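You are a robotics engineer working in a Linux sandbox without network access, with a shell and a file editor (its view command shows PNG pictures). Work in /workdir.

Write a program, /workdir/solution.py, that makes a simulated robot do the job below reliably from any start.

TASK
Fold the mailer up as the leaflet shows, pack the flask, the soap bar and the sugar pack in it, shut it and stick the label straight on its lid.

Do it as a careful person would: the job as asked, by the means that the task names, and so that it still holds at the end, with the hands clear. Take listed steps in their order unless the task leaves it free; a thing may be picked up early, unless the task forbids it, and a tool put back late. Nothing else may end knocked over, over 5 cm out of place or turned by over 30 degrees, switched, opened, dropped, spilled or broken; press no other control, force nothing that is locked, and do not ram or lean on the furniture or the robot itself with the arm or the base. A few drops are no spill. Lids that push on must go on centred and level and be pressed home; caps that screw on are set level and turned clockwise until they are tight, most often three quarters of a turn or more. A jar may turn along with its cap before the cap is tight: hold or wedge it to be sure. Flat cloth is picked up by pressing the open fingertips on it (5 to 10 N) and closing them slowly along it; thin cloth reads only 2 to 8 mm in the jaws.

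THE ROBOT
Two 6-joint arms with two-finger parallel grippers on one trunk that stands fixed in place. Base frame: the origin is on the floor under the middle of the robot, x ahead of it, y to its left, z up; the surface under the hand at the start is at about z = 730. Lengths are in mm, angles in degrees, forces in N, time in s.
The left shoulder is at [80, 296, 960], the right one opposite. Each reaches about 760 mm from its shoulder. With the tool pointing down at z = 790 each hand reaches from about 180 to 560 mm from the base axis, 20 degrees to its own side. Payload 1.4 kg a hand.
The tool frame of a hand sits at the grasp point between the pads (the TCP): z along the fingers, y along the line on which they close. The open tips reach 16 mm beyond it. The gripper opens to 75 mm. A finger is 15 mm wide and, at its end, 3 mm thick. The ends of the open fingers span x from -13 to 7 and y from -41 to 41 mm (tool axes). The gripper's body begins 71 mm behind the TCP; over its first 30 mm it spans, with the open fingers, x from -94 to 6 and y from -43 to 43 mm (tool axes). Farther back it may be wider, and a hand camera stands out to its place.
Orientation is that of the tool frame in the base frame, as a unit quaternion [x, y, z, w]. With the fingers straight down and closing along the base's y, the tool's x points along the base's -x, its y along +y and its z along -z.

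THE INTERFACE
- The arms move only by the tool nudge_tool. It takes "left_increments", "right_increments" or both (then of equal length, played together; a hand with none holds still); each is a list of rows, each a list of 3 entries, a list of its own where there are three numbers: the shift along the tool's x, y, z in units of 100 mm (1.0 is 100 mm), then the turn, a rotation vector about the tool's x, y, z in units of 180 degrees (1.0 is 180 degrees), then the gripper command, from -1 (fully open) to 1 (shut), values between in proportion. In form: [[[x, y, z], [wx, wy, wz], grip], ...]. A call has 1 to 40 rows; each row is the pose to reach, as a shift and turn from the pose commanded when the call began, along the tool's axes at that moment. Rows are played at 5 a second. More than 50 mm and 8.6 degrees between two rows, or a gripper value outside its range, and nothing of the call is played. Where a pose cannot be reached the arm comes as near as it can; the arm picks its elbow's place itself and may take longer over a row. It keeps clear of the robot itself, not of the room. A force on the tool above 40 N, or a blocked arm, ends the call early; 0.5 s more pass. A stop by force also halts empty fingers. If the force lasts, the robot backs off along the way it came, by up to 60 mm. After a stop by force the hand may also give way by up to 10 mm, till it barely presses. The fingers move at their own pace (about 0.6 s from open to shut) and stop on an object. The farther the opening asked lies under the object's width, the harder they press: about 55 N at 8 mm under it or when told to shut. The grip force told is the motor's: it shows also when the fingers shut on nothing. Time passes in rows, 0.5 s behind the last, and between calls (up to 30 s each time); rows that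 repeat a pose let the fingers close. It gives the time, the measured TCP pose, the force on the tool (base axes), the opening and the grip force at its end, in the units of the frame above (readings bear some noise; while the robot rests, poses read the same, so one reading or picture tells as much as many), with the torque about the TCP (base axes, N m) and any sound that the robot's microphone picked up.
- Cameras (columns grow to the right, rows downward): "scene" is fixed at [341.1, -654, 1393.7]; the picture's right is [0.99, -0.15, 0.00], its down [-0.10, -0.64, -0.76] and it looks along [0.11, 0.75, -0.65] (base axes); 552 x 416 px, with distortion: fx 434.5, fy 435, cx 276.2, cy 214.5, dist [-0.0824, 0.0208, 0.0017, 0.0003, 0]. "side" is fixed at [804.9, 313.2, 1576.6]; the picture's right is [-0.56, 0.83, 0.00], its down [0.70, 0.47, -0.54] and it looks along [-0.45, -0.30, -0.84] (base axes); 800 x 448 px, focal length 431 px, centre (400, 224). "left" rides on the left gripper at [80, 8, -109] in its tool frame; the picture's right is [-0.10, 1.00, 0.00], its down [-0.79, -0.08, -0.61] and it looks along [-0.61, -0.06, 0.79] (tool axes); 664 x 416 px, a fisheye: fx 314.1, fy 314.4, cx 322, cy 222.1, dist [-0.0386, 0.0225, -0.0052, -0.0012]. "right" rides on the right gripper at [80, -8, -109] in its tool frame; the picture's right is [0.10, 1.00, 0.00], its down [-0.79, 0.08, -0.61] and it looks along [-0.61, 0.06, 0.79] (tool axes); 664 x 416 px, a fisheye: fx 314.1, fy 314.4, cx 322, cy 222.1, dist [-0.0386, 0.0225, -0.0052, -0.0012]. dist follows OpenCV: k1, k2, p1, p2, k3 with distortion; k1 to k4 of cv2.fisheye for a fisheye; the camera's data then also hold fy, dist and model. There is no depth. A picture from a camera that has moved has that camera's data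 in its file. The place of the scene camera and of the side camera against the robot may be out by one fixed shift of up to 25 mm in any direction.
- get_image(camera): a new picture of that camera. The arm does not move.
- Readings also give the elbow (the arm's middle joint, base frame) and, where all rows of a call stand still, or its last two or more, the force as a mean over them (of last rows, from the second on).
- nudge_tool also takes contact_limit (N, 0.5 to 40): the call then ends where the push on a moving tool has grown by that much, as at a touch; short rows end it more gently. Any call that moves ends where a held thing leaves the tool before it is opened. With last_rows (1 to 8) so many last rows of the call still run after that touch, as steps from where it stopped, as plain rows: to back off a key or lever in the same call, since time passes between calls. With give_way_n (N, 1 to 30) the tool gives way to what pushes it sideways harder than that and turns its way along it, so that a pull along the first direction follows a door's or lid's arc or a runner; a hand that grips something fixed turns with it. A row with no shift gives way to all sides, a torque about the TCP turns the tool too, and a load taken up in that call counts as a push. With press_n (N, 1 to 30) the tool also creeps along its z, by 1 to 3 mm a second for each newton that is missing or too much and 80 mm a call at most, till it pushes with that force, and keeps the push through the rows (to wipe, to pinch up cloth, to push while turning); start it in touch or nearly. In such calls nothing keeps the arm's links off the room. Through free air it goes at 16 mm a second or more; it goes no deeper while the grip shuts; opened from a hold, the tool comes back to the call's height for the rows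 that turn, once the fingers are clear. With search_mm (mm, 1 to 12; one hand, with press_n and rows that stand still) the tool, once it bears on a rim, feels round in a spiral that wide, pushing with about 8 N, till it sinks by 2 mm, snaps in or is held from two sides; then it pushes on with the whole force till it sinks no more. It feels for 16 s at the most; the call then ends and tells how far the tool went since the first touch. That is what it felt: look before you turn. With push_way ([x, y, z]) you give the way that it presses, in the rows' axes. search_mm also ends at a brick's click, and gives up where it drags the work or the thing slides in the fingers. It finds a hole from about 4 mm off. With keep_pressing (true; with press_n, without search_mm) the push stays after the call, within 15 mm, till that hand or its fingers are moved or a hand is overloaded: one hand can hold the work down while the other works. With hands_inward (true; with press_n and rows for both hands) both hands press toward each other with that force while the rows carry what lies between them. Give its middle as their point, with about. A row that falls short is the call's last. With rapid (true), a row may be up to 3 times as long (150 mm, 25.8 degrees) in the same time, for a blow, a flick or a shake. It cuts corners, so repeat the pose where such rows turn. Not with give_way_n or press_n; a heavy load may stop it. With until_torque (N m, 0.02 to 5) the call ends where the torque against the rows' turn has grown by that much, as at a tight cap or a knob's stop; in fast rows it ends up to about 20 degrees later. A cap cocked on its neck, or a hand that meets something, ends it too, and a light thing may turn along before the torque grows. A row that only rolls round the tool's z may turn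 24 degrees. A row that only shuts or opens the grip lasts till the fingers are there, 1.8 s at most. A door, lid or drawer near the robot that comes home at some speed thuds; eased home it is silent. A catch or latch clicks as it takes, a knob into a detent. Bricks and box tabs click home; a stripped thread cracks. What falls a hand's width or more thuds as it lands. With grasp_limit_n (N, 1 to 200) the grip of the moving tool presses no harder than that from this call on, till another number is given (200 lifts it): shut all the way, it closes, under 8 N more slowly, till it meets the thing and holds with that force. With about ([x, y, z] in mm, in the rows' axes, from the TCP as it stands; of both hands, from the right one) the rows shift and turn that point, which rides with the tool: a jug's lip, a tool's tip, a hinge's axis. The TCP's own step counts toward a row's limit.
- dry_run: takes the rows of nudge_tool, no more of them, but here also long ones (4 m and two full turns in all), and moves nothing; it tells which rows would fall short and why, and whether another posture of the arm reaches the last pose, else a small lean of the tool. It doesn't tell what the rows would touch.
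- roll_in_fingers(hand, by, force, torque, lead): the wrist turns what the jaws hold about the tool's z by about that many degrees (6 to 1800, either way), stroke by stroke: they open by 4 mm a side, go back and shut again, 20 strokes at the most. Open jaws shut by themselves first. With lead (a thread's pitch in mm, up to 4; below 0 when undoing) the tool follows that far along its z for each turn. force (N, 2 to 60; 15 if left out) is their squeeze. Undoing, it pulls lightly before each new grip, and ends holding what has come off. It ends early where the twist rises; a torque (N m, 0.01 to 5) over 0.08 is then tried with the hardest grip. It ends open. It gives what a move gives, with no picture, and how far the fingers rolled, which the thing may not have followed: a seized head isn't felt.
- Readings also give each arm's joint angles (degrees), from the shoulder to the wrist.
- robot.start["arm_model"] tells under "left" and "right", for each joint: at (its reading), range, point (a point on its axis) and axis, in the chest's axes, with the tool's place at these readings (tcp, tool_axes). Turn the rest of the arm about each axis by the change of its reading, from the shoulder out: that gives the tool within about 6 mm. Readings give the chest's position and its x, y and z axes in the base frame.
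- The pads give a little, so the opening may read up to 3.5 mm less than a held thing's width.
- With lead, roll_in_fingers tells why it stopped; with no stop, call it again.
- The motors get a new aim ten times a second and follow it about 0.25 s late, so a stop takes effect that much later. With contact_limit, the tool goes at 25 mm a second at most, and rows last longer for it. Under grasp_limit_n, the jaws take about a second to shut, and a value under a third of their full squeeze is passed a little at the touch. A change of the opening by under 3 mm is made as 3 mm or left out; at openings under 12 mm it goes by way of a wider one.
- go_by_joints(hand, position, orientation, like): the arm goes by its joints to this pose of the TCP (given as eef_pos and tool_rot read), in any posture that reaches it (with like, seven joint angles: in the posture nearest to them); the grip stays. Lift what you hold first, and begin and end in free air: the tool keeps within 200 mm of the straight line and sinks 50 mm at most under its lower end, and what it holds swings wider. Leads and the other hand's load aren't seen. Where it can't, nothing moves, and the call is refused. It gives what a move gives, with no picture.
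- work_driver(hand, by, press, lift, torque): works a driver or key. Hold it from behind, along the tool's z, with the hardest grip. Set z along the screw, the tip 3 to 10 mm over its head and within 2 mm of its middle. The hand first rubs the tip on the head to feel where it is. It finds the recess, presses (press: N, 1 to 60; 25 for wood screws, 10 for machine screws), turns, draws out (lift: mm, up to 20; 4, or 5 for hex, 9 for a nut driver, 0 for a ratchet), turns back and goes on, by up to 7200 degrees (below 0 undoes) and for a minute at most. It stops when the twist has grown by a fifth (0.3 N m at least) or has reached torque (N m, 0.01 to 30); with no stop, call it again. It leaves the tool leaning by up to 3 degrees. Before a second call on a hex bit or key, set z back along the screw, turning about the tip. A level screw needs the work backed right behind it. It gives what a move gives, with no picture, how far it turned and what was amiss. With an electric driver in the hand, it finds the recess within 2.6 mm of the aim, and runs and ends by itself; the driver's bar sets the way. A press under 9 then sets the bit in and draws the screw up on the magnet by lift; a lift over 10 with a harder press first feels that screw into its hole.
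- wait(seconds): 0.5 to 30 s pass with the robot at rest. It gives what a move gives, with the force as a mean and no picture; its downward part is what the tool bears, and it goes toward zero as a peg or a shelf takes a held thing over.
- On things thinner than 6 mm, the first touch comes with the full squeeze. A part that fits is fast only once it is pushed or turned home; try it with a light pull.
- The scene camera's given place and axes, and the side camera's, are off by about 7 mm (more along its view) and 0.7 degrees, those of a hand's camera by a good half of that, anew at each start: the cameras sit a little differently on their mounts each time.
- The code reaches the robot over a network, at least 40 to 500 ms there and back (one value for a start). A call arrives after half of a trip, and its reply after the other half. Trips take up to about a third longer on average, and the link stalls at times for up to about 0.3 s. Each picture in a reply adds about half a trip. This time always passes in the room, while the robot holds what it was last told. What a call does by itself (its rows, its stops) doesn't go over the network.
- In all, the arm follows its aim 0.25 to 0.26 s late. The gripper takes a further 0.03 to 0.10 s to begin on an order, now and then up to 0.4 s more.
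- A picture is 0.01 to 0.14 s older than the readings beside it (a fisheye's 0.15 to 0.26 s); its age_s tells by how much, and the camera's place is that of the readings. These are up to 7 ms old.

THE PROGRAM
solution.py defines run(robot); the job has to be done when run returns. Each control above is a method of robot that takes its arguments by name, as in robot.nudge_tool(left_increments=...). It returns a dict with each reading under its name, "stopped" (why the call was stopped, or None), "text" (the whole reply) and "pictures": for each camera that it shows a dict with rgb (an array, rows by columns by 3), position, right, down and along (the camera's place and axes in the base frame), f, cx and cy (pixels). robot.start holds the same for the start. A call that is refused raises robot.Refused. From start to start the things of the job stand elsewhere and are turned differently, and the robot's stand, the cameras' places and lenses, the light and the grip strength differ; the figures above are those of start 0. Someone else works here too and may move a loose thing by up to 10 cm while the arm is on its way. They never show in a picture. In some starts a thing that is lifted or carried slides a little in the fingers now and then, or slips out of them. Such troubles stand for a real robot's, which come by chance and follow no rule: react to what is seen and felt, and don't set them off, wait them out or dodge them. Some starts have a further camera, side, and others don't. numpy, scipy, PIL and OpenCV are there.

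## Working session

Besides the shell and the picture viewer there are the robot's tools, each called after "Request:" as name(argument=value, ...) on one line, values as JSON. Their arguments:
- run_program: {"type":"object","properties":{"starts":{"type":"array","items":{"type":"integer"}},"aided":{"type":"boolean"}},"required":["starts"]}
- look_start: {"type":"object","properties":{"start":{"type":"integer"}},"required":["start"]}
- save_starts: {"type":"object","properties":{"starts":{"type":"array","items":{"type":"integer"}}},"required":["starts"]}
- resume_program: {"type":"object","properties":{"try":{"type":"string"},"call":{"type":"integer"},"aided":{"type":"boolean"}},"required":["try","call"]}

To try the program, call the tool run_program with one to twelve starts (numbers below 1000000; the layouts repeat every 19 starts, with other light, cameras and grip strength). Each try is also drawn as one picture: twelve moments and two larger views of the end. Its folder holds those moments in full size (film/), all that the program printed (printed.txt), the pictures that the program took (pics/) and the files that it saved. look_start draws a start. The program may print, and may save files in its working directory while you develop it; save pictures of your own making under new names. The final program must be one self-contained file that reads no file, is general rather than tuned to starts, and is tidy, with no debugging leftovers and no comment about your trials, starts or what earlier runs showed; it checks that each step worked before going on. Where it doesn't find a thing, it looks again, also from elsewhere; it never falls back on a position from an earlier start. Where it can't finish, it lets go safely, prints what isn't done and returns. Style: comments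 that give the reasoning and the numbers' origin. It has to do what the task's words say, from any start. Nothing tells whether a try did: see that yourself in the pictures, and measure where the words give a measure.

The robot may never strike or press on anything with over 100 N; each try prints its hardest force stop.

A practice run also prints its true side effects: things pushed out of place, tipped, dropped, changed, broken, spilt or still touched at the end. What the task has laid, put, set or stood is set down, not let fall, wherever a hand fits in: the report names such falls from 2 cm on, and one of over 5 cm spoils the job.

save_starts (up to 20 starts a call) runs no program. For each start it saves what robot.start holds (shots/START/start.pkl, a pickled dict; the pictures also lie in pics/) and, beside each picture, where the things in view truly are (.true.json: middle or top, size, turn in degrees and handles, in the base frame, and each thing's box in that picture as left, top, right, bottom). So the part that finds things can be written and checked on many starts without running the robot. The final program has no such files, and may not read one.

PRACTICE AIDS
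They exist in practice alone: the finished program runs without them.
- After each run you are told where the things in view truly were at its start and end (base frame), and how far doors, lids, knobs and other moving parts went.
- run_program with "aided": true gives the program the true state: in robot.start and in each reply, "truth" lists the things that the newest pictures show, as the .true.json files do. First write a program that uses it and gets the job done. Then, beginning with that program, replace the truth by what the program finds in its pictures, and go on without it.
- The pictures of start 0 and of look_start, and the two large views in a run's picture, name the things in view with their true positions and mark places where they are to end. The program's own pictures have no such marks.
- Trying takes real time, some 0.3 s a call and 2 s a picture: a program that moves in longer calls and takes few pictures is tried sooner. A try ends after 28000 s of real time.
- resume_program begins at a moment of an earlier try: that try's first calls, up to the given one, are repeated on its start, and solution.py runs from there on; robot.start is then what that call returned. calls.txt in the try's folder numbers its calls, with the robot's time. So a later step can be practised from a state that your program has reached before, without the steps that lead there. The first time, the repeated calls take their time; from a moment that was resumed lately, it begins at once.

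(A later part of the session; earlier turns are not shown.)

```bash
cd /workdir; cat src/track.py; grep -n "^def " tools/lib.py
```

```text
# ---------------------------------------------------------------- following the mailer in pictures

def profiles(image, uv, normals, offsets):
    """Image values along a line through each pixel."""
    grid = (uv[:, None] + normals[:, None] * offsets[None, :, None]).astype(np.float32)
    return cv2.remap(image, grid[..., 0], grid[..., 1], cv2.INTER_LINEAR, borderMode=cv2.BORDER_REPLICATE)


CARD_COLOUR = np.array([190, 161, 117], np.float32)      # lit card, after white balance


def white_balance(picture, pts):
    """The gains that give the card its known colour; it is expected at most of these points."""
    uv, ok = picture.project(pts)
    colours = cv2.blur(picture.rgb, (3, 3))[uv[ok, 1].astype(int), uv[ok, 0].astype(int)] + 1.0
    warmth = np.log(colours[:, 0] / colours[:, 2])
    # Whatever the cast, card is this warm; table and hands are 0.4 colder than the card.
    colours = colours[(warmth > 0.2) & (warmth < 0.75) & (colours[:, 1] > 50)]
    if len(colours) < 20:
        return np.ones(3, np.float32)
    return np.float32(CARD_COLOUR / np.median(colours[colours[:, 1] >= np.median(colours[:, 1])], 0))


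def is_card(colour):
    red, green, blue = np.moveaxis(colour + 3.0, -1, 0)
    return (red > 1.28 * blue) & (red < 2.5 * blue) & (green > 1.08 * blue) & (red > 1.05 * green) & (red < 1.5 * green)


def card_votes(picture):
    """1 where the picture shows card, 0 where an arm is in the way, and else -1."""
    return np.float32(np.where(is_card(cv2.blur(picture.colour, (3, 3))), 1.0, picture.covered - 1.0))


def silhouette(picture, M, angles):
    """The pixels that the mailer covers."""
    poses = panel_poses(M, angles)
    rims = [apply(poses[name], RIMS[name]) for name in PANELS]
    mask = np.zeros(picture.rgb.shape[:2], np.uint8)
    uv = np.int32(picture.project(np.vstack(rims))[0] * 8)
    for line in np.split(uv, np.cumsum([len(rim) for rim in rims])[:-1]):
        cv2.fillPoly(mask, [line], 1, shift=3)
    return mask


class Tracker:
    """A Kalman filter over the arms' errors, the fixed cameras' errors and the mailer's state."""
    SURE = 0.01     # the spread of what pictures are not to change

    def __init__(self, arms):
        self.arms = arms
        spreads = {'left': ARM_SPREAD, 'right': ARM_SPREAD,
                   'scene': [14, 14, 16, 0.7, 0.7, 0.7], 'mailer': [100, 100, *[self.SURE] * 3, 20, *[self.SURE] * len(CREASES)]}
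        ends = np.cumsum([len(s) for s in spreads.values()])
        self.block = {name: np.arange(end - len(s), end) for (name, s), end in zip(spreads.items(), ends)}
        self.x = np.zeros(ends[-1])
        self.P = np.diag(np.concatenate(list(spreads.values())) ** 2)

    @staticmethod
    def unpack(y):
        M = pose([y[0], y[1], TABLE + y[2]], rot('z', y[5]) @ from_rotvec(np.radians([y[3], y[4], 0])))
        return M, dict(zip(CREASES, y[6:]))

    @property
    def M(self):
        return self.unpack(self.x[self.block['mailer']])[0]

    @property
    def angles(self):
        return self.unpack(self.x[self.block['mailer']])[1]

    def expect(self, index, value, spread):
        """Forget what was known of one number of the state."""
        self.P[index, :] = self.P[:, index] = 0
        self.P[index, index] = spread ** 2
        self.x[index] = value

    def put(self, M):
        """The mailer has been moved to this pose."""
        self.x[self.block['mailer'][[0, 1, 5]]] = *M[:2, 3], yaw(M)

    def loosen(self, moved, changed, spread=3):
        """The mailer may have moved by about so many mm, and these creases are now expected at these angles, give or take the spread."""
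        mailer = self.block['mailer']
        self.P[mailer[[0, 1, 5]], mailer[[0, 1, 5]]] += np.array([moved, moved, moved / 2]) ** 2
        for crease, angle in changed.items():
            # A top strip is too narrow for its angle to be seen; it is known by feel.
            self.expect(mailer[6 + CREASES.index(crease)], angle, self.SURE if 'top' in crease else spread)

    def fix(self, angles):
        self.loosen(0, angles, self.SURE)

    @property
    def loose(self):
        """The angles of the creases that have been folded and are not yet locked."""
        spreads = np.sqrt(np.diag(self.P))[self.block['mailer'][6:]]
        return {name: angle for (name, angle), spread in zip(self.angles.items(), spreads) if spread > 2 * self.SURE}

    def camera(self, picture):
        """The camera's expected pose, and how it changes with the state."""
        name, block = picture.name, self.block[picture.name]
        H = np.zeros((6, len(self.x)))
        if name in HANDS:
            def place(errors):
                return self.arms[name].camera(picture.q, picture.way, errors)
        else:
            def place(errors):
                return picture.given @ twist(errors)
        C = place(self.x[block])
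        for i, step in zip(block, np.eye(len(block)) * 0.01):
            H[:, i] = untwist(inv(C) @ place(self.x[block] + step)) / 0.01
        return C, H

    def edge_points(self, y, C, chosen, height):
        """Border points in the camera's frame; y holds the camera's correction and the mailer's state."""
        poses = np.array(list(panel_poses(*self.unpack(y[6:])).values()))
        T = (inv(C @ twist(y[:6])) @ poses)[EDGE_PANEL[chosen]]
        return np.einsum('nij,nj->ni', T[:, :3], np.c_[EDGE_AT[chosen], height, np.ones(len(chosen))])

    def outline(self, y, C, picture):
        """The border points that should stand against something other than card."""
        poses = panel_poses(*self.unpack(y[6:]))
        T = np.array(list(poses.values()))[EDGE_PANEL]
        camera = C @ twist(y[:6])
        eye = camera[:3, 3]
        above = np.einsum('ni,ni->n', eye - T[:, :3, 3], T[:, :3, 2]) > CARD / 2
        height = np.where(above, CARD, 0)
        pts = np.einsum('nij,nj->ni', T[:, :3], np.c_[EDGE_AT, height, np.ones(len(T))])
        out = np.einsum('nij,nj->ni', T[:, :3, :2], EDGE_OUT)
        uv, ok = picture.project(pts, camera)
        along = unit(picture.project(pts + np.cross(out, T[:, :3, 2]), camera)[0] - uv)
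        normal = np.c_[along[:, 1], -along[:, 0]]
        normal *= np.sign(np.einsum('ni,ni->n', picture.project(pts + out, camera)[0] - uv, normal))[:, None]
        reach = np.linalg.norm(pts - eye, axis=1)
        ok &= first_hit(poses, eye, pts - out * 0.5)[0] > reach - 6
        ok &= first_hit(poses, eye, eye + picture.rays(uv + 2.5 * normal) @ camera[:3, :3].T)[1] < 0
        ok &= ~profiles(picture.covered, uv, normal, np.array([-2.0, 2.0])).any(1)
        chosen = np.flatnonzero(ok)
        return chosen, height[chosen], uv[chosen], normal[chosen]

    @staticmethod
    def find_edges(picture, uv, normal, reach):
        """Offsets (px) along the normals to the nearest strong step from card to something else."""
        limit = np.ceil(reach.max()) + 3
        s = np.arange(-limit, limit + 0.1, 0.5)
        colour = profiles(picture.colour, uv, normal, s)
        red, blue = colour[..., 0], colour[..., 2]
        warmth = (red - blue) / (red + blue + 10)
        drop = -2 * gaussian_filter1d(red - 1.1 * blue, 1.5, axis=1, order=1)
        good = (np.roll(warmth, 5, 1) > 0.16) & (np.roll(warmth, -4, 1) < 0.14) & (np.abs(s) <= reach[:, None])
        good &= profiles(picture.covered, uv, normal, s) == 0
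        score = np.where(good, drop, 0) * np.exp(-0.5 * (s / reach[:, None]) ** 2)
        k = np.clip(score.argmax(1), 1, len(s) - 2)
        i = np.arange(len(k))
        a, b, c = drop[i, k - 1], drop[i, k], drop[i, k + 1]
        return s[k] + 0.5 * np.clip(0.5 * (a - c) / np.minimum(a - 2 * b + c, -1e-6), -1, 1), score[i, k] > 3

    def search(self, pictures, creases):
        """Turn these creases, and shift and turn the mailer unless it is held, till its silhouette best covers
        the card in the pictures. Tells whether that has changed anything."""
        held = any(arm.squeeze > 10 and 1 < arm.width < 20 for arm in self.arms.values())
        free = [6 + CREASES.index(name) for name in creases if name in self.loose] + ([] if held else [0, 1, 5])
        mailer = self.block['mailer']
        y0, y = self.x[mailer], self.x[mailer]
        doubt = np.diag(np.linalg.inv(self.P))[mailer] ** -0.5
        doubt[[0, 1, 5]] = np.hypot(doubt[[0, 1, 5]], (2, 2, 1))
        # A pixel counts by its width in mm, which makes an error of one pixel cost the same in every camera.
        votes = [card_votes(p) * np.float32(np.linalg.norm(p.T[:3, 3] - self.M[:3, 3]) / p.f[0]) for p in pictures]

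        def score(y):
            agreement = sum(np.vdot(vote, silhouette(p, *self.unpack(y))) for p, vote in zip(pictures, votes))
            return agreement - 60 * np.log1p(((y - y0) / doubt) ** 2).sum()

        for _ in range(8):
            before = y
            for k in sorted(free):
                steps = np.array([2, 4, 7, 11, 16, 24, 36, 54, 80]) / (2 if k == 5 else 1)
                trials = [y + step * np.eye(len(y))[k] for step in (*steps, *-steps)]
                y = max([y] + [trial for trial in trials if k < 6 or -8 < trial[k] < 150], key=score)
            if y is before:
                break
        self.x[mailer] = y
        self.P[mailer, mailer] += (y - y0) ** 2
        return np.abs(y - y0).max() > 2

    def update(self, pictures, creases=(), otherwise=None):
        """Take these pictures in, starting from what was expected or, if that fits better, from the other angles given
        or else from the result of a search. Returns how many edge points fit."""
        # Panels that stand get nudged by the hands, so they never become quite certain.
        for name, angle in self.loose.items():
            k = self.block['mailer'][6 + CREASES.index(name)]
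            self.P[k, k] += angle > 10 and self.P[k, k] < 6
        trials = [(copy.copy(self), [copy.copy(picture) for picture in pictures]) for _ in range(2)]
        for trial, _ in trials:
            trial.x, trial.P = self.x.copy(), self.P.copy()
        if otherwise:
            trials[1][0].loosen(0, otherwise, 4)
        elif not trials[1][0].search(pictures, creases):
            del trials[1]
        counts = [sum(map(trial.observe, copies)) for trial, copies in trials]
        # Between two given shapes the silhouette has a say too: 300 pixels weigh as much as an edge point.
        merits = [count + bool(otherwise) * sum(np.vdot(card_votes(p), silhouette(p, trial.M, trial.angles)) for p in copies) / 300
                  for count, (trial, copies) in zip(counts, trials)]
        best = int(merits[-1] > merits[0] + (0 if otherwise else 8))
        self.adopt(trials[best][0].x, trials[best][0].P)
        return counts[best]

    def adopt(self, x, P):
        self.x, self.P = x, (P + P.T) / 2
        for hand in HANDS:
            self.arms[hand].errors = x[self.block[hand]]

    def observe(self, picture):
        """Fit the model's edges to a picture and take the result into the state. Returns the points that fit."""
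        name = picture.name
        C, H = self.camera(picture)
        mailer = self.block['mailer']
        H = np.vstack([H, np.eye(len(self.x))[mailer]])
        y0 = np.r_[np.zeros(6), self.x[mailer]]
        prior = H @ self.P @ H.T
        if name in HANDS:
            prior[:6, :6] += np.diag([0.4] * 3 + [0.1] * 3) ** 2      # what the arm model leaves over
        firmness = np.linalg.inv(prior)
        y, spread = np.r_[untwist(inv(C) @ picture.T), y0[6:]], prior
        for shrink in (1, 0.6, 0.35, 0.2, 0.1, 0.05, 0.02, 0, 0):
            chosen, height, uv, normal = self.outline(y, C, picture)
            if len(chosen) < 10:
                return 0
            J = np.array([np.einsum('ni,ni->n', picture.pixels(self.edge_points(y + d, C, chosen, height))[0] - uv, normal)
                          for d in np.eye(len(y)) * 0.01]).T / 0.01
            doubt = np.sqrt(np.einsum('ni,ij,nj->n', J, prior, J))
            # An edge is found to within a pixel, and the model has it right to within half a millimetre.
            blur = np.maximum(1, 0.5 * picture.f[0] / np.linalg.norm(self.edge_points(y, C, chosen, height), axis=1))
            reach = 2 * np.maximum(shrink * np.minimum(doubt, 22), blur)
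            offset, found = self.find_edges(picture, uv, normal, reach)
            step = np.zeros(len(y))
            for _ in range(6):
                weight = found / (1 + ((offset - J @ step) / (reach / 4)) ** 2) / (reach / 2) ** 2
                spread = np.linalg.inv(J.T @ (J * weight[:, None]) + firmness)
                step = spread @ (J.T @ (weight * offset) - firmness @ (y - y0))
            y = y + step
        fitting = int(np.sum(found & (np.abs(offset - J @ step) < blur)))
        picture.T = C @ twist(y[:6])
        picture.fit = (fitting, len(chosen), (y - y0) @ firmness @ (y - y0), y[:6])
        if fitting < 0.3 * len(chosen):
            return 0
        gain = self.P @ H.T @ firmness
        self.adopt(self.x + gain @ (y - y0), self.P - gain @ (prior - spread) @ gain.T)
        return fitting
5:def _load(*names):
10:def log(run):
18:def save(im,name='a'): cv2.imwrite(f'/workdir/v/{name}.png',np.ascontiguousarray(im[...,::-1] if im.ndim==3 else im))
19:def sheet(ims,n):
24:def bot_from(run,mark):
31:def set_state(b,ex):
35:def up(b):
39:def why(b,hand,T,opening=0,beside=None,card=None,tip=None):
46:def nearest(b,hand,T,opening,angles=None,n=3):
53:def states(run):
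68:def force(b,hand,told,q,point=TIP):
71:def stiffness(b,hand,q,point=TIP):
73:def truths(run):
80:def gains_of(run):
87:def looks(run,need='P'):
98:def overlay(p,tr,mask=True):
105:def small(im,k=0.62): return cv2.resize(im,None,fx=k,fy=k,interpolation=cv2.INTER_AREA)
106:def layout(n):
111:def tpose(t): return pose([*t['centre'][:2],TABLE],rot('z',t['yaw']))
```

```bash
cd /workdir; export OMP_NUM_THREADS=1; sed -n 80,105p tools/lib.py; cat > /tmp/ov.py <<'E'
import sys; sys.path.insert(0,'/workdir/tools')
from lib import *
run=sys.argv[1]; want=[int(x) for x in sys.argv[2:]]; ims=[]
for item in looks(run):
    n,p,b,ex=item[:4]
    if n in want:
        tr=b.tracker; c=tr.update([p],ex.get('changed') or (),ex.get('otherwise')); p.T=tr.camera(p)[0]
        print(n,p.name,c,{k:(round(tr.angles[k]),round(v)) for k,v in ex['true'].items() if abs(tr.angles[k]-v)>3})
        ims.append(cv2.resize(overlay(p,tr),(664,416)))
save(sheet(ims,2))
E
python3 /tmp/ov.py 86:8 897 898 902 903
```

```text
def gains_of(run):
    n=folder(run).split('start')[-1]
    if n not in _G:
        st=pickle.load(open(f'/workdir/shots/{n}/start.pkl','rb')); _G[n]={}
        m=[t for t in json.load(open(glob.glob(f'/workdir/shots/{n}/pics/*scene.true.json')[0]))['things'] if t['name']=='mailer'][0]
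        for c in ('scene','left','right'): _G[n][c]=white_balance(Picture(c,st['pictures'][c]),card_points(pose([*m['centre'][:2],TABLE],rot('z',m['yaw'])),{}))
    return _G[n]
def looks(run,need='P'):
    """(call, bot set to that moment, picture, extras, truth) for each picture of a run"""
    L=log(run); b=up(bot_from(run,'end')); b.gains=getattr(b,'gains',None) or gains_of(run); TT=truths(run); w={}
    n0=int(open(folder(run)+'/solution.py').read().split('\nN0 = ')[-1].split('\n')[0])
    for i,(nm,kw,r,ex) in enumerate(L):
        for h in HANDS: w[h]=r.get(h+'_grip_width',w.get(h))
        if nm=='get_image' and need in ex:
            set_state(b,ex)
            for h in HANDS: b.arms[h].width=w[h]
            if 'P' in ex: b.tracker.P=ex['P'].copy(); b.tracker.x=ex['x0'].copy()
            yield n0+i,b,b.picture(kw['camera'],r['pictures'][kw['camera']]),ex,TT[i]
def overlay(p,tr,mask=True):
    im=np.clip(p.colour,0,255).astype(np.uint8).copy()
    if mask:
        im[is_card(cv2.blur(p.colour,(3,3))),0]=230; im[p.covered>0,2]=160
    poses=panel_poses(tr.M,tr.angles)
    for n in PANELS: cv2.polylines(im,[np.int32(p.project(apply(poses[n],RIMS[n]))[0]*8)],True,(0,255,0),1,cv2.LINE_AA,3)
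    return np.ascontiguousarray(im[::-1,::-1]) if p.name in HANDS else im
def small(im,k=0.62): return cv2.resize(im,None,fx=k,fy=k,interpolation=cv2.INTER_AREA)Traceback (most recent call last):
  File "/tmp/ov.py", line 7, in <module>
    tr=b.tracker; c=tr.update([p],ex.get('changed') or (),ex.get('otherwise')); p.T=tr.camera(p)[0]
       ^^^^^^^^^
AttributeError: 'Picture' object has no attribute 'tracker'
```

```bash
cd /workdir; export OMP_NUM_THREADS=1; cat > tools/ovl.py <<'E'
"""overlay of the tracker's state (after the look) on the pictures of these calls"""
import sys; sys.path.insert(0,'/workdir/tools')
from lib import *
run=sys.argv[1]; want=[int(x) for x in sys.argv[2:]]; ims=[]; S=states(run)
for n,b,p,ex,T in looks(run):
    if n in want:
        k=n+1
        while k in S and S[k][3]=='get_image' and k<n+2: k+=1
        tr=b.tracker; tr.adopt(S[min(k,max(S))][1]['x'].copy(),tr.P); p.T=tr.camera(p)[0]
        print(n,p.name,{k:(round(tr.angles[k]),round(v)) for k,v in ex['true'].items() if abs(tr.angles[k]-v)>3})
        ims.append(small(cv2.resize(overlay(p,tr,not os.environ.get('RAW')),(664,416)),float(os.environ.get('K',0.8))))
save(sheet(ims,2))
E
RAW=1 python3 tools/ovl.py 86:8 862 863 897 902
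```

```text
862 left {'lid': (86, 77), 'tuck': (88, 100)}
863 scene {'lid': (86, 77), 'tuck': (88, 100)}
897 left {'lid': (78, 92), 'tuck': (91, 88)}
902 right {'lid': (80, 92), 'tuck': (91, 88)}
```

View /workdir/v/a.png

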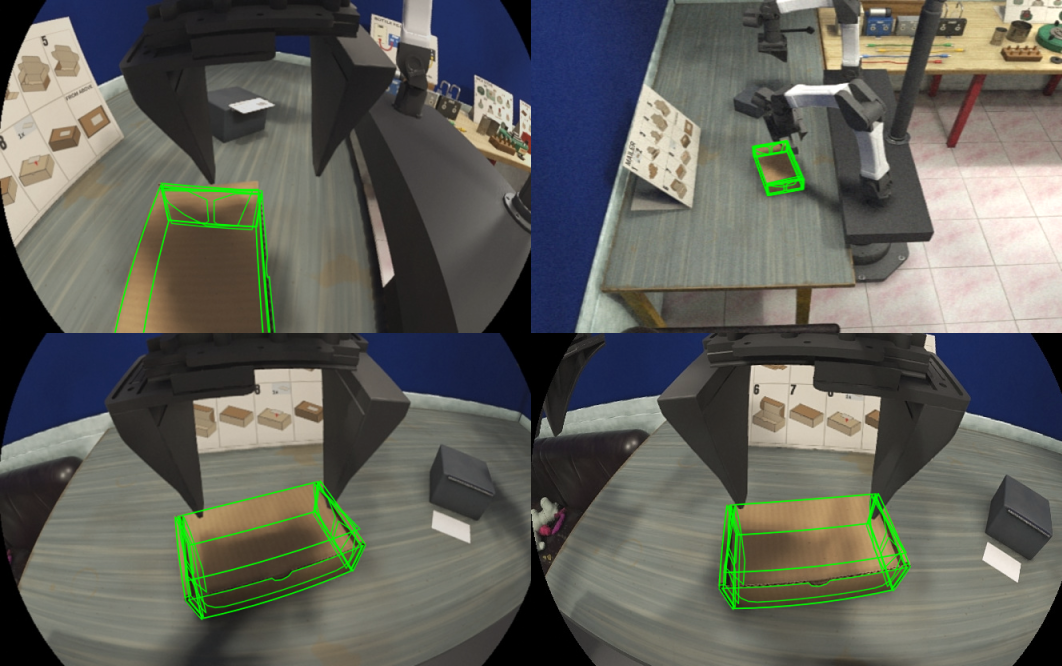

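```bash
cd /workdir; export OMP_NUM_THREADS=1; cat > /tmp/lb.py <<'E'
import sys,re; sys.path.insert(0,'/workdir/tools')
from fast import *
def f(run):
    R=Run(run); out=[]; k=lines(run,'DONE 18')
    if not k: return
    for n,l in lines(run,r'\] label \d'):
        if n<=k[0][0]: continue
        s=f'{run:6s}{l} '; TT=R.TT[n-R.n0]; L0=TT['label']; R.ref(n)
        Lp=R.G@pose(L0['centre'],rot('z',L0['yaw']))
        s+=str(np.round(L0['centre']))+f" y{L0['yaw']:.0f} "+[x[1][x[1].index('labe')+4:] for x in lines(run,'find labe') if x[0]==n][-1]+'\n   '
        for i in range(n+1,n+11):
            if i not in R.S or R.S[i][3]!='nudge_tool' or R.hand(i)!='right': continue
            ang,ex,r,nm,kw=R.S[i]; a=R.b.arms['right']; set_state(R.b,ex); T=inv(Lp)@a.true_pose(np.array(r['right_joint angles'])[a.USED],0)
            t=R.TT[i-R.n0]['label']
            if i>n+4: s+=f" |{apply(T,TIP).round()} w{r['right_grip_width']} L{apply(inv(Lp)@R.G,t['centre']).round()}{t.get('tilt')}"
        out.append(s)
    return '\n'.join(out[:2])
each(f,sys.argv[1] if len(sys.argv)==2 else sys.argv[1:])
E
python3 /tmp/lb.py 86 | sed 's/\. / /g; s/\.\]/]/g; s/  */ /g'
```

```text
86:2 [841] label 0 50 0 0.6 [ 368 -313 805] y-117 0.83 [ 1 -0 0]
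 |[ -2 -29 0] w20.2 L[ 0 -0 -0]0 |[ -0 -10 2] w20.2 L[ 0 -0 -0]0 |[-1 -9 4] w0.0 L[-0 1 6]3 |[ -3 -29 37] w0.0 L[ -2 -20 29]34 |[ -0 -10 99] w0.0 L[ 0 -2 90]34 |[-309 -162 62] w0.0 L[-311 -155 53]41
86:5 [782] label 0 35 0 1 [ 388 -403 805] y-102 0.76 [-6 -1 0]
 |[ 1 -33 1] w19.8 L[-0 -0 0]0 |[ 1 -16 -0] w19.8 L[-0 -0 0]0 |[ 2 -12 6] w3.6 L[1 4 5]6 |[ 2 -11 6] w0.0 L[1 3 4]12 |[ 2 -33 38] w0.0 L[ 3 -23 24]57 |[ 1 -16 98] w0.0 L[ 1 -6 85]56
86:8 [866] label 0 42 0 0.8 [ 375 -287 805] y-125 0.81 [2 2 1]
 |[ -3 -29 -0] w20.1 L[ 0 0 -0]0 |[ -1 -12 1] w20.1 L[ 0 0 -0]0 |[ -2 -11 2] w0.0 L[ -7 -30 -75]180 |[ -3 -30 35] w0.0 L[ -7 -30 -75]180 |[ -2 -11 98] w0.0 L[ -7 -30 -75]180 |[-263 -218 62] w0.0 L[ -7 -30 -75]180
86:8 [905] label 0 42 0 0.7 [ 354 -264 730] y-127 0.72 [ 10 -14 3]
 |[-218 -264 188] w74.5 L[0 0 0]180
86:9 [946] label 0 35 0 0.6 [ 378 -180 805] y-91 0.82 [-2 2 -0]
 |[ -1 -28 0] w19.9 L[ 0 0 -0]0 |[ 2 -11 1] w19.9 L[ 0 0 -0]0 |[-4 -5 6] w0.0 L[11 5 6]9 |[ -2 -26 36] w0.0 L[ 15 -19 25]44 |[ -1 -10 98] w0.0 L[14 -4 88]43 |[-252 -40 62] w0.0 L[-238 -30 52]45
86:15 [920] label 180 30 -44 0.0 [ 243 -300 805] y-65 0.75 [-2 1 -4]
 |[ -4 -32 -1] w20.2 L[ 0 0 -0]0 |[ -3 -18 -2] w19.8 L[ 0 0 -6]0 |[ -4 -18 -0] w0.0 L[-1 0 -3]0 |[ -1 -29 36] w0.0 L[-1 0 -0]0 |[ -2 -10 95] w0.0 L[-1 0 -0]0 |[-259 193 56] w0.0 L[-1 0 -0]0
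86:15 [959] label 180 36 -42 -0.1 [ 243 -299 805] y-65 0.77 [ 0 -0 -15]
 |[ -1 -28 12] w19.8 L[0 0 0]0 |[ -4 -29 -1] w19.8 L[0 0 0]0 |[ 4 -9 -1] w19.8 L[0 0 0]0 |[ 1 -8 5] w0.4 L[-0 2 6]9 |[ -1 -26 37] w0.4 L[ -2 -17 34]15 |[ 1 -8 96] w0.4 L[ 2 1 93]16
86:26 [780] label 0 35 0 0.0 [ 304 -356 805] y-110 0.85 [-1 2 -1]
 |[ -3 -32 -1] w20.2 L[ 0 -0 0]0 |[ -3 -12 0] w20.2 L[ 0 -0 0]0 |[ -1 -10 4] w0.0 L[-0 1 7]5 |[ -6 -28 39] w0.0 L[ -3 -19 33]38 |[ -3 -11 99] w0.0 L[-1 -3 91]47 |[-375 -51 62] w0.0 L[-375 -44 54]50
86:31 [732] label 0 50 0 1 [ 519 -341 805] y-88 0.79 [-4 -3 -1]
 |[ 1 -31 1] w20.2 L[ 0 0 -0]0 |[ -1 -11 3] w20.2 L[ 0 0 -0]0 |[ 2 -10 5] w0.0 L[0 1 6]4 |[ 1 -29 37] w0.0 L[ -2 -20 30]33 |[ 2 -12 100] w0.0 L[-1 -3 92]34 |[-338 -151 62] w0.0 L[-338 -141 54]41
86:35 [763] label 0 35 0 0.7 [ 326 -383 805] y-118 0.82 [ 7 5 -1]
 |[ -5 -33 -1] w20.2 L[-0 -0 -0]0 |[ -5 -16 -0] w20.2 L[-0 -0 -0]0 |[ -5 -16 0] w0.1 L[-1 -3 -2]30 |[ -5 -32 36] w0.1 L[ 1 -22 23]57 |[ -5 -14 97] w0.1 L[-1 -4 84]56 |[-362 -150 60] w0.1 L[-361 -142 47]57
```

```bash
cd /workdir; export OMP_NUM_THREADS=1; cat tools/pics.py | head -20; sed -n 1,40p src/find.py
```

```text
import sys; sys.path.insert(0,'/workdir/tools')
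from lib import *
"""pics.py RUN CAM [ncol] [scale] [sel] [crop]: sheet of a run's pictures"""
run=sys.argv[1]; cams=sys.argv[2].split(','); n=int(sys.argv[3]) if len(sys.argv)>3 else 3; sc=float(sys.argv[4]) if len(sys.argv)>4 else 0.6
L=log(run); n0=int(open(folder(run)+'/solution.py').read().split('\nN0 = ')[-1].split('\n')[0])
ims=[]
for i,(name,kw,r,ex) in enumerate(L):
    if name=='get_image' and kw['camera'] in cams:
        im=np.ascontiguousarray(r['pictures'][kw['camera']]['rgb'])
        if kw['camera'] in HANDS: im=np.ascontiguousarray(im[::-1,::-1])
        if len(sys.argv)>6:
            x0,y0,x1,y1=eval(sys.argv[6]); im=im[y0:y1,x0:x1]
        im=cv2.resize(im,None,fx=sc,fy=sc,interpolation=cv2.INTER_AREA if sc<1 else cv2.INTER_CUBIC)
        cv2.putText(im,f'{len(ims)}:{n0+i}',(3,14),0,0.5,(255,255,0),1); ims.append(im)
if len(sys.argv)>5 and sys.argv[5]!=':':
    s=sys.argv[5]; ims=eval(f'ims[{s}]') if ':' in s else [ims[int(k)] for k in s.split(',')]
save(sheet(ims,n)); print(len(ims))


# ---------------------------------------------------------------- finding things

def plane(T, xs, ys):
    """A grid of base-frame points in the xy plane of pose T; its rows follow x, its columns y."""
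    x, y = np.meshgrid(xs, ys, indexing='ij')
    return apply(T, np.stack([x, y, 0 * x], -1))


def find_blank(picture):
    """The flat blank's pose, and the share of it that is seen there: its outline is laid over
    the picture's warm colours, at every place and turn."""
    xs, ys, own = np.arange(-250, 1150, 6), np.arange(-800, 800, 6), np.arange(-330, 331, 6)
    colours, seen = picture.sample(plane(pose([0, 0, TABLE + CARD]), xs, ys), cv2.blur(picture.rgb, (3, 3)))
    red, green, blue = np.moveaxis(colours + 4.0, -1, 0)
    warmth = np.log(red / blue)
    card = (warmth > 0.25) & (warmth < 0.85) & (green > 1.1 * blue) & (red > green)
    votes = (seen * (green > 45) * np.where(card, 1, -1)).astype(np.float32)        # the dark arms have no vote
    best = 0, None
    for turn in range(-180, 180, 3):
        grid = plane(pose(R=rot('z', -turn)), own, own)
        shape = np.any([inside(panel.outline, grid) for panel in PANELS.values()], 0).astype(np.float32)
        template = 2 * shape - cv2.dilate(shape, np.ones((9, 9)))
        scores = cv2.matchTemplate(votes, template, cv2.TM_CCORR) / np.abs(template).sum()
        i, j = np.unravel_index(scores.argmax(), scores.shape)
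        if scores[i, j] > best[0]:
            best = scores[i, j], pose([xs[i] - own[0], ys[j] - own[0], TABLE], rot('z', turn))
    return best


# What things look like from above, print reading along x: rectangles (x from, x to, y from, y to; mm),
# their colours after white balance, and how far their sides go down.
WOOD, PAPER = (112, 120, 116), (215, 215, 210)
LOOKS = {
    'flask': (((-46.5, 33, -22, 22), (195, 195, 175), 16), ((-37, 24, 0, 16.5), (105, 155, 110), 0), ((33, 46.5, -8, 8), (55, 135, 70), 16)),
    'soap bar': (((-37, 37, -23, 23), (215, 160, 180), 20), ((-37, 37, 0, 23), (205, 105, 140), 0)),
    'sugar pack': (((-35, 35, -24, 24), (205, 135, 45), 20), ((-35, 35, 0, 24), (170, 100, 60), 0)),
    'label': (((-60, 60, 2, 118), (62, 64, 72), 75), ((-42.5, 42.5, -23, 23), PAPER, 0), ((11, 36, -15, 3), (140, 140, 137), 0)),
}
```

```bash
cd /workdir; export OMP_NUM_THREADS=1; sed -n 40,130p src/find.py; cat > /tmp/lp.py <<'E'
import sys; sys.path.insert(0,'/workdir/tools')
from lib import *
ims=[]
for spec in sys.argv[1:]:
    run,n=spec.rsplit(':',1); n=int(n)
    L=sum([pickle.load(open(f,'rb')) for f in sorted(glob.glob(folder(run)+'/log?.pkl'))],[]); n0=int(open(folder(run)+'/solution.py').read().split('\nN0 = ')[-1].split('\n')[0])
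    nm,kw,r,ex=L[n-n0]; assert nm=='get_image',(spec,[(i+n0) for i in range(n-n0-5,n-n0+6) if L[i][0]=='get_image'])
    im=cv2.imdecode(np.frombuffer(r['pictures'][kw['camera']]['rgb'],np.uint8),1)[::-1,::-1,::-1]
    im=np.ascontiguousarray(im[110:400,150:520]); cv2.putText(im,spec,(3,14),0,0.5,(255,255,0),1); ims.append(im)
save(sheet(ims,3))
E
python3 /tmp/lp.py 86:8:866 86:8:868 86:35:765 86:15:920 86:15:922 86:15:959
```

```text
}
# The room that they take, from the middle of their tops; the label's takes in its feeder.
BOUNDS = {'flask': ((-46.5, -22, -20), (46.5, 22, 0)), 'soap bar': ((-37, -23, -20), (37, 23, 0)),
          'sugar pack': ((-35, -24, -20), (35, 24, 0)), 'label': ((-60, -23, -75), (60, 118, 0))}
ITEMS = ('soap bar', 'sugar pack', 'flask')
LEAFLET_FOOT = (((-240, 240, -30, 0), WOOD, 0), ((-210, 210, 0, 30), PAPER, 0))


def tones(colour, ground):
    """Two hues and the brightness, against the ground's. They level off, so that glare and shade change little."""
    red, green, blue = np.moveaxis(np.log((colour + 15.0) / np.add(ground, 15)), -1, 0)
    return np.float32(np.stack([np.tanh(4 * (red - green)), np.tanh(2.5 * (blue - green)), 0.7 * np.tanh(1.5 * green)], -1))


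def paint(looks, slope, step, ground):
    """A thing as it shows in the plane of its top, seen along rays of this slope (x and y by z). Also gives the first pixel's place."""
    patches = [(np.add(rect, np.repeat(slope * depth * t, 2)), 0.7 * np.array(colour)) for t in np.linspace(1, 0.2, 5)
               for rect, colour, depth in looks if depth] + [look[:2] for look in looks]
    rects = np.array([rect for rect, _ in patches])
    xs, ys = [np.arange(rects[:, k].min() - 10, rects[:, k + 1].max() + 10, step) for k in (0, 2)]
    drawing = np.full((len(xs), len(ys), 3), ground, float)
    for (a, b, c, d), colour in patches:
        share = np.outer(*[np.clip(np.minimum(v - low, high - v) / step + 0.5, 0, 1) for v, low, high in ((xs, a, b), (ys, c, d))])
        drawing += share[..., None] * (colour - drawing)
    return drawing, np.array([xs[0], ys[0], 0])


def match(picture, looks, T, reach, step, turns, ground=WOOD):
    """Lay a thing's looks over the picture, in the plane of pose T: up to `reach` from T and at these turns.
    Returns the best correlation and the pose that gives it."""
    eye = apply(inv(T), picture.T[:3, 3])
    slope = eye / max(eye[2] + looks[0][2], np.hypot(*eye[:2]) / 1.5)
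    drawing, corner = paint(looks, np.zeros(2), step, ground)
    half = int((reach + np.linalg.norm(corner[:2] + step * np.array(drawing.shape[:2])) + looks[0][2] * np.hypot(*slope[:2])) / step)
    span = np.arange(-half, half + 1) * step
    grid = plane(T, span, span)
    colours, seen = picture.sample(grid, cv2.blur(picture.colour, (3, 3)))
    colours[~seen | (picture.sample(grid, picture.covered)[0] > 0)] = ground
    view, best = tones(cv2.GaussianBlur(colours, None, 1.5 / step), ground), (0, T)
    for turn in turns:
        drawing, corner = paint(looks, (slope @ rot('z', turn))[:2], step, ground)
        template = tones(cv2.GaussianBlur(drawing, None, 1.5 / step), ground)
        turned = cv2.warpAffine(view, cv2.getRotationMatrix2D((half, half), -turn, 1), view.shape[:2], borderMode=cv2.BORDER_REPLICATE)
        contrast = cv2.matchTemplate(turned, template, cv2.TM_CCOEFF) / np.sum((template - template.mean((0, 1))) ** 2)
        scores = cv2.matchTemplate(turned, template, cv2.TM_CCOEFF_NORMED) * np.clip(contrast / 0.6, 0, 1)
        xs, ys = span[:scores.shape[0]] - corner[0], span[:scores.shape[1]] - corner[1]
        i, j = np.unravel_index(np.argmax(scores - (np.hypot(xs[:, None], ys) > reach)), scores.shape)
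        if scores[i, j] > best[0]:
            best = scores[i, j], T @ pose(R=rot('z', turn)) @ pose([xs[i], ys[j], 0])
    return best


def find(picture, looks, T, reach, ground=WOOD):
    """As match, at all turns, from coarse to fine."""
    every = np.arange(0.0, 360, 10)
    for stage in ((reach, 4, every), (25, 3, every), (8, 1.5, np.arange(-9, 9.1, 1.5)), (3, 1, np.arange(-2, 2.1, 0.5))):
        score, T = match(picture, looks, T, *stage, ground)
    return score, T


def square_up(picture, T):
    """Refine the label's pose by its four edges: there the blue falls off, whatever it lies on."""
    x, y, nx, ny = np.array([(x, 23 * s, 0, s) for x in range(-36, 37, 6) for s in (1, -1)]
                            + [(42.5 * s, y, s, 0) for y in range(-18, 19, 6) for s in (1, -1)]).T[..., None]
    offsets = np.arange(-4, 6, 0.25)
    for _ in range(2):
        lines = np.stack(np.broadcast_arrays(x + nx * offsets, y + ny * offsets, 0), -1)
        blue = picture.sample(apply(T, lines), picture.colour)[0][..., 2]
        found = offsets[gaussian_filter1d(blue, 3, axis=1, order=1).argmin(1)]
        effects = np.c_[nx, ny, np.radians(x * ny - y * nx), np.ones(len(x))]       # of shift, turn and size
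        fit = least_squares(lambda v: effects @ v - found, np.zeros(4), loss='soft_l1', f_scale=0.3).x
        T = T @ pose([*fit[:2], 0], rot('z', fit[2]))
    return T


def find_anywhere(pictures, name, middles):
    """Search each picture widely round these places, and take the find on which the pictures agree best:
    whatever else looks alike does not lie at the thing's height, and so seems to move between them."""
    finds = [match(picture, LOOKS[name], pose([*middle, TABLE - BOUNDS[name][0][2]]), 290, 5, np.arange(0.0, 360, 12))
             for picture in pictures for middle in middles]
    places = [T for _, T in sorted(finds, key=lambda found: -found[0])[:6]]
    seen = [sorted((match(picture, LOOKS[name], T, 15, 2, np.arange(-9, 9.1, 3)) for picture in pictures), key=lambda found: -found[0])
            for T in places]
    return max(seen, key=lambda views: views[0][0] + (views[1][0] + views[2][0]) / 2)[0]
```

View /workdir/v/a.png

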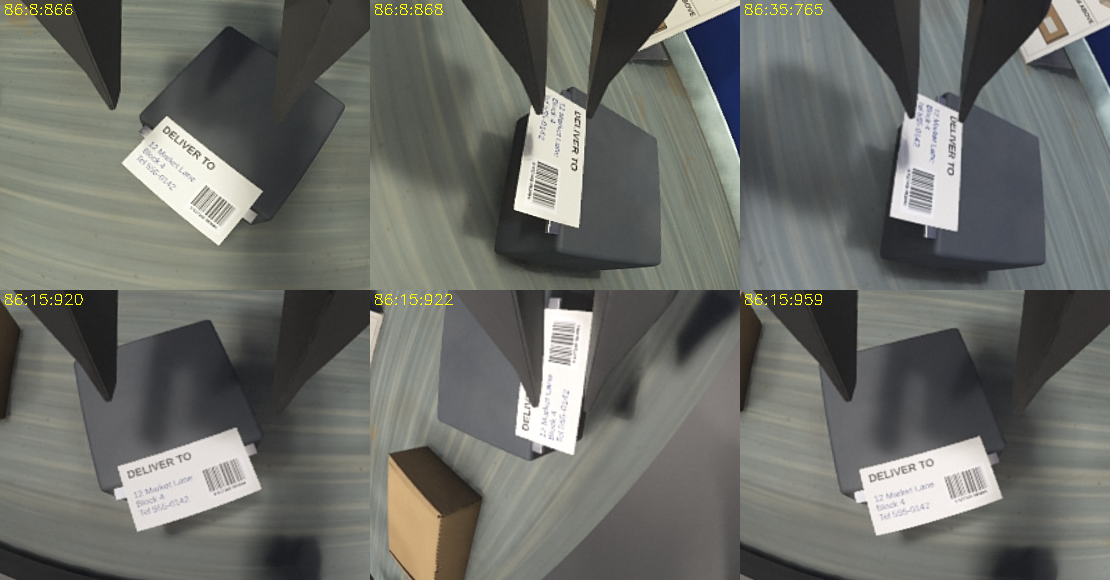

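```bash
cd /workdir; export OMP_NUM_THREADS=1; cat exp/lab.py; cat tools/build.py; cat > /tmp/t.py <<'E'
import sys,re; sys.path.insert(0,'/workdir/tools')
from fast import *
R=Run('86:9')
for i in range(951,956): print(i,R.TT[i]['label'], R.S[i][2].get('right_force'))
R=Run('86:8')
for i in range(872,875): print(i,R.TT[i]['label'], R.S[i][2].get('right_force'),R.S[i][2].get('heard'),R.S[i][2]['time'])
print([k for k in R.TT[872] if 'mailer' not in k])
E
python3 /tmp/t.py; cat tools/mocks.sh; sed -n 1,200p tools/mock.py | head -70
```

```text
RESCUE = False
CAP = 900
def experiment(d):
    Packer.LABEL_SPOT = np.array([12, 1, 3.0])
    if int(d.start['left_eef_pos'][0] * 10) % 3: Packer.LABEL_GRIPS.sort(key=lambda g: -g[0])
    b = whole(d, 1)
    for st in STAGES[-2:]:
        try: b.perform(st[1])
        except Failure as e: d.say('FAIL', e); break
        finally:
            t, m = d.truth['label'], d.truth['mailer']
            d.say('LABEL', (rot('z', -m['yaw']) @ np.subtract(t['centre'], m['centre'])).round(), round(wrap(t['yaw'] - m['yaw'])), t['tilt'])
    b.withdraw()
import sys,glob,pickle,base64,zlib
from where import folder
parts=open('/workdir/src/ORDER').read().split()
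s=''.join(open(f'/workdir/src/{n}.py').read() for n in parts)
s+='\nN0 = 0\nSTATE = None\n'
if len(sys.argv)>2:
    f=folder(sys.argv[2])+f'/mark_{sys.argv[3]}.pkl'; raw=open(f,'rb').read()
    n=pickle.loads(raw)[0]; print('resume',f.split('/')[-2],'call',n)
    s+=f'N0 = {n}\nSTATE = {base64.b64encode(zlib.compress(raw))!r}\n'
s+=open('/workdir/src/dev.py').read()+open('/workdir/exp/common.py').read()+open(f'/workdir/exp/{sys.argv[1]}.py').read()
compile(s,'solution.py','exec'); open('/workdir/solution.py','w').write(s)
951 {'name': 'label', 'centre': [378.0, -180.0, 805.0], 'size': [85.0, 46.0, 0.0], 'yaw': -91.0, 'tilt': 0, 'foot_top_z': [805.0, 806.0]} [-0.7, 0.3, 3.8]
952 {'name': 'label', 'centre': [378.0, -180.0, 805.0], 'size': [85.0, 46.0, 0.0], 'yaw': -91.0, 'tilt': 0, 'foot_top_z': [805.0, 806.0]} [-5.1, -2.5, 2.3]
953 {'name': 'label', 'centre': [383.0, -191.0, 811.0], 'size': [85.0, 46.0, 0.0], 'yaw': -95.0, 'tilt': 9, 'foot_top_z': [802.0, 819.0]} [-1.8, -0.4, 1.7]
954 {'name': 'label', 'centre': [359.0, -195.0, 830.0], 'size': [85.0, 46.0, 0.0], 'yaw': -94.0, 'tilt': 44, 'foot_top_z': [811.0, 849.0]} [1.5, -1.5, -3.7]
955 {'name': 'label', 'centre': [374.0, -194.0, 893.0], 'size': [85.0, 46.0, 0.0], 'yaw': -94.0, 'tilt': 43, 'foot_top_z': [873.0, 912.0]} [-0.7, 1.9, -4.4]
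872 {'name': 'label', 'centre': [375.0, -287.0, 805.0], 'size': [85.0, 46.0, 0.0], 'yaw': -125.0, 'tilt': 0, 'foot_top_z': [805.0, 806.0]} [-4.8, -1.2, 2.4] None 2346.3
873 {'name': 'label', 'centre': [354.0, -264.0, 730.0], 'size': [85.0, 46.0, 0.0], 'yaw': -127.0, 'tilt': 180, 'foot_top_z': [730.0, 731.0]} [-2.4, 0.9, 0.0] None 2349.0
874 {'name': 'label', 'centre': [354.0, -264.0, 730.0], 'size': [85.0, 46.0, 0.0], 'yaw': -127.0, 'tilt': 180, 'foot_top_z': [730.0, 731.0]} [1.6, -3.4, -4.9] None 2352.3
['flask', 'soap bar', 'sugar pack', 'label', 'label feeder', 'leaflet']
#!/bin/bash
# mocks.sh starts... : the planning-only mock on many layouts, two at a time
export OMP_NUM_THREADS=1 OPENBLAS_NUM_THREADS=1; mkdir -p /tmp/mock; cp /workdir/solution.py /tmp/mock/sol.py; export SOL=/tmp/mock/sol.py
printf '%s\n' "$@" | xargs -P 2 -I{} sh -c 'python3 /workdir/tools/mock.py {} > /tmp/mock/{}.txt 2>&1'
"""kinematic dry run of solution.py: prints reach failures and clearance violations"""
import os,sys,pickle,glob,time,json,numpy as np
n=sys.argv[1] if len(sys.argv)>1 else 12
os.makedirs(f'/tmp/mock/{n}',exist_ok=True); os.chdir(f'/tmp/mock/{n}')
g={'__name__':'sol','MOCK':True}; exec(compile(open(os.environ.get('SOL','/workdir/solution.py')).read(),'solution.py','exec'),g)
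n=sys.argv[1] if len(sys.argv)>1 else 12
st=pickle.load(open(f'/workdir/shots/{n}/start.pkl','rb'))
st['truth']=[t for f in glob.glob(f'/workdir/shots/{n}/pics/*.true.json') for t in json.load(open(f))['things']]
class R:
    start=st; Refused=ZeroDivisionError
    def reply(s):
        r={k:v for k,v in st.items() if k not in('pictures','arm_model','truth')}; r['text']=''
        for h,a in s.d.bot.arms.items():
            r[h+'_joint angles']=np.insert(a.goal,2,0); r[h+'_grip_width']=a.opening
        return r
    def nudge_tool(s,**k): return s.reply()
    def wait(s,**k): return s.reply()
    def go_by_joints(s,**k): return s.reply()
    def get_image(s,camera): return dict(text='',stopped=None,pictures={camera:st['pictures'][camera]})
g['Tracker'].observe=lambda s,p,*a,**k:(setattr(p,'fit',(999,999,0,np.zeros(6))),999)[1]
g['Tracker'].search=lambda s,p,c:None
g['square_up']=lambda p,T:T
g['find']=lambda p,looks,T,*a:(0.9,T)
g['match']=lambda p,looks,T,*a:(0.9,T)
TT={t['name']:t for t in st['truth']}
def tp(k,z=0): return g['pose']([*TT[k]['centre'][:2],730+z],g['rot']('z',TT[k]['yaw']))
g['find_anywhere']=lambda ps,k,m:(0.9,tp(k,-g['BOUNDS'][k][0][2]))
g['find_blank']=lambda p:(0.9,tp('mailer'))
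FOOT={0:727,1:671,2:679,3:685,4:747,5:673,6:670,7:676,8:612,9:625,10:727,11:651,12:670,13:625,14:696,15:636,16:642,17:691,18:670}
g['match']=lambda p,looks,T,*a:(0.9,g['pose']([FOOT[int(n)],T[1,3],730],T[:3,:3]) if looks is g['LEAFLET_FOOT'] else T)
g['draw_arm']=lambda *a:None
g['card_votes']=lambda p:np.zeros(p.rgb.shape[:2],np.float32)
_init=g['Tracker'].__init__
def init(s,arms):
    _init(s,arms); rng=np.random.default_rng(int(n)+100*int(os.environ.get('SEED',0)))
    for h in arms: s.x[s.block[h]]=rng.normal(0,g['ARM_SPREAD'])*0.8
    s.adopt(s.x,s.P)
g['Tracker'].__init__=init
_check=g['Bot'].check
g['Bot'].check=lambda s,c,t:_check(s,c or 'no hand' not in t,t)
_prise=g['Folder'].fold_flat
g['Folder'].fold_flat=lambda s,name,least,peak:g['Rehearsal'].fold_flat(s,name,least,peak)
_ph=g['Folder'].press_home
def ph(s,side,X,clicks): _ph(s,side,X,clicks); s.clicks=clicks
g['Folder'].press_home=ph
follow=g['Bot'].follow
def line():
    import inspect
    return [f'{f.function}:{f.lineno}' for f in inspect.stack() if f.filename=='solution.py' and f.function not in('go','went','creep')][:2]
def checked(s,hand,joints,openings,**k):
    a=s.arms[hand]; lag=a.lag.copy(); follow(s,hand,joints,openings,**k); o=s.posture(g['other'](hand)); worst={}
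    for i in list(range(0,len(joints),4))+[-1]:
        read=g['balls'](a,joints[i]+a.push,openings[i]); true=g['placed'](a,joints[i],openings[i])[1]; x=true[2*len(g['ROUGH_FINGER']):]
        v={'arms':g['distance'](true,o[1])-15,'guard':g['distance'](read,o[0])-35,'plat':np.min(np.maximum(read[:,0]-164,read[:,2]-900)-read[:,3]),'table':np.min(x[:,2]-x[:,3])-738+9*bool(len(a.load)),'joint':a.leeway(joints[i])}
        for kk,x in v.items(): worst[kk]=min(worst.get(kk,1e9),x)
    bad={kk:round(x) for kk,x in worst.items() if x<-3}
    if bad: d.say('BAD',hand,line(),bad)
g['Bot'].follow=checked
r=R(); d=g['Dev'](r); r.d=d; t=time.time()
try: g['experiment'](d); msg=f"mock ok, calls {d.n-g['N0']}, {time.time()-t:.0f} s"
except Exception:
    import traceback; msg='\n'.join([l[:170] for l in traceback.format_exc().split('\n') if '~' not in l and '^' not in l][-8:])
d.txt.flush(); print(*[l[:170] for l in open('log.txt').read().split('\n') if l and 'look' not in l and 'MARK' not in l and '] l [' not in l and '] r [' not in l],msg,sep='\n')
```

```bash
cd /workdir; export OMP_NUM_THREADS=1; cat > /tmp/g.py <<'E'
import sys,re; sys.path.insert(0,'/workdir/tools')
from fast import *
def f(run):
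    L=rawlog(run); out={}
    for nm,kw,r,ex in L:
        if nm!='nudge_tool': continue
        h='left' if 'left_increments' in kw else 'right'; cmd=round((1-kw[h+'_increments'][-1][2])*37.5,1); lim=kw.get('grasp_limit_n'); w=r[h+'_grip_width']; g=r[h+'_grip_force']
        if lim and g>2 and w>cmd+0.5 and (cmd==0 or 7<w<11): out.setdefault((lim,cmd,'thin' if w<6 else '9' if w<12 else 'wide'),[]).append(f'{g:.0f}'+(f'@{w}' if cmd else ''))
    return run+' '+'; '.join(f"{k}:{' '.join(v[:5])}" for k,v in sorted(out.items()) if k[0]!=55 and (k[0]<200 or k[2]=='9') and k[0]!=13)
each(f,sys.argv[1] if len(sys.argv)==2 else sys.argv[1:])
E
python3 /tmp/g.py 86 | cut -c1-230; python3 /tmp/g.py 84 | sed 's/(10, 0.0[^;]*;//; s/(25, 0.0[^;]*;//' | cut -c1-200
```

```text
86:2 (10, np.float64(0.0), 'wide'):11 11 11; (25, np.float64(0.0), 'thin'):28 28; (30, np.float64(0.0), '9'):36; (200, np.float64(0.1), '9'):54@8.6 54@9.0
86:3 (10, np.float64(0.0), 'wide'):10 11 11; (25, np.float64(0.0), 'thin'):28 27 22 26 23; (30, np.float64(0.0), '9'):35 36 36 36; (200, np.float64(0.1), '9'):52@8.8 52@8.6 52@8.8 37@8.6 52@8.6
86:5 (10, np.float64(0.0), 'wide'):12 12 18 12; (200, np.float64(0.1), '9'):60@8.6
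86:8 (10, np.float64(0.0), 'wide'):13 10 13
86:9 (10, np.float64(0.0), 'wide'):13 14 12; (14, np.float64(9.4), '9'):3@10.3; (200, np.float64(0.1), '9'):50@8.6
86:15 (10, np.float64(0.0), 'wide'):12 12 11; (25, np.float64(0.0), 'thin'):26 25; (30, np.float64(0.0), '9'):39
86:20 (10, np.float64(0.0), 'wide'):11 12 12; (200, np.float64(0.1), '9'):54@8.8
86:23 (10, np.float64(0.0), 'wide'):11; (25, np.float64(0.0), 'thin'):26 26; (30, np.float64(0.0), '9'):34; (200, np.float64(0.1), '9'):51@8.5 35@8.8 50@8.8 51@8.5
86:26 (10, np.float64(0.0), 'wide'):11 11 11; (25, np.float64(0.0), 'thin'):24 24 24 25; (30, np.float64(0.0), '9'):39 33; (200, np.float64(0.1), '9'):56@8.6
86:31 (10, np.float64(0.0), 'wide'):8 11 11; (25, np.float64(0.0), 'thin'):23 24; (30, np.float64(0.0), '9'):28
86:35 (10, np.float64(0.0), 'wide'):12 12 8; (25, np.float64(0.0), 'thin'):24 25; (30, np.float64(0.0), '9'):39; (200, np.float64(0.1), '9'):49@8.6 56@8.6
86:37 (25, np.float64(0.0), 'thin'):26 26 26 26 26; (30, np.float64(0.0), '9'):33 35 36 35; (200, np.float64(0.1), '9'):51@8.6 51@8.6 52@8.6
84:4 
84:13 
```

```bash
cd /workdir; export OMP_NUM_THREADS=1; cat > /tmp/g.py <<'E'
import sys,re; sys.path.insert(0,'/workdir/tools')
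from fast import *
def f(run):
    R=Run(run); out=[]; last=None
    for n in sorted(R.S):
        ang,ex,r,nm,kw=R.S[n]
        if nm!='nudge_tool': continue
        h=R.hand(n); cmd=round((1-kw[h+'_increments'][-1][2])*37.5,1); w=r[h+'_grip_width']; g=r[h+'_grip_force']
        if 5<cmd<10 and 8<w<11 and ang.get(h+' outer',0)>85:
            if last!=n-1: out.append(f'\n  c{cmd} w{R.width(n-1,h) if R.S[n-1][3]=="nudge_tool" else ""}>{w}:')
            if 'out of reach' not in r['text']: out.append(f"g{g:.0f} F{r[h+'_force'][2]:.0f} {ang[h+' top']:.0f} |")
            last=n
    return run+' '+' '.join(out)[:300] if out else None
each(f,sys.argv[1] if len(sys.argv)==2 else sys.argv[1:])
E
python3 /tmp/g.py 84 | cut -c1-130 | head -32; grep -n -A12 "def seat" old/src_ctx14a/fold.py
```

```text
366:    def seat(self, side, clicks):
367-        """Hold a rolled side just so loosely that the card can slide, and drag its tabs down."""
368-        self.go(side, self.here(side), opening=[7.5], hold=5)
369-        self.press_tabs(side, (8, 14, 19, 24), clicks)
370-
371-    def close_side(self, side):
372-        """Roll a side while the other hand holds the box, and again if it springs open. An ear whose wall leans out by over
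373-        6 degrees holds the top strip up; a holder that has the other side's ears then draws both walls upright."""
374-        holder, clicks = other(side), self.clicks + 2
375-        for _ in range(3):
376-            try:
377-                self.go(holder, self.here(holder), push=-10 * UP)
378-                self.roll(side)
```

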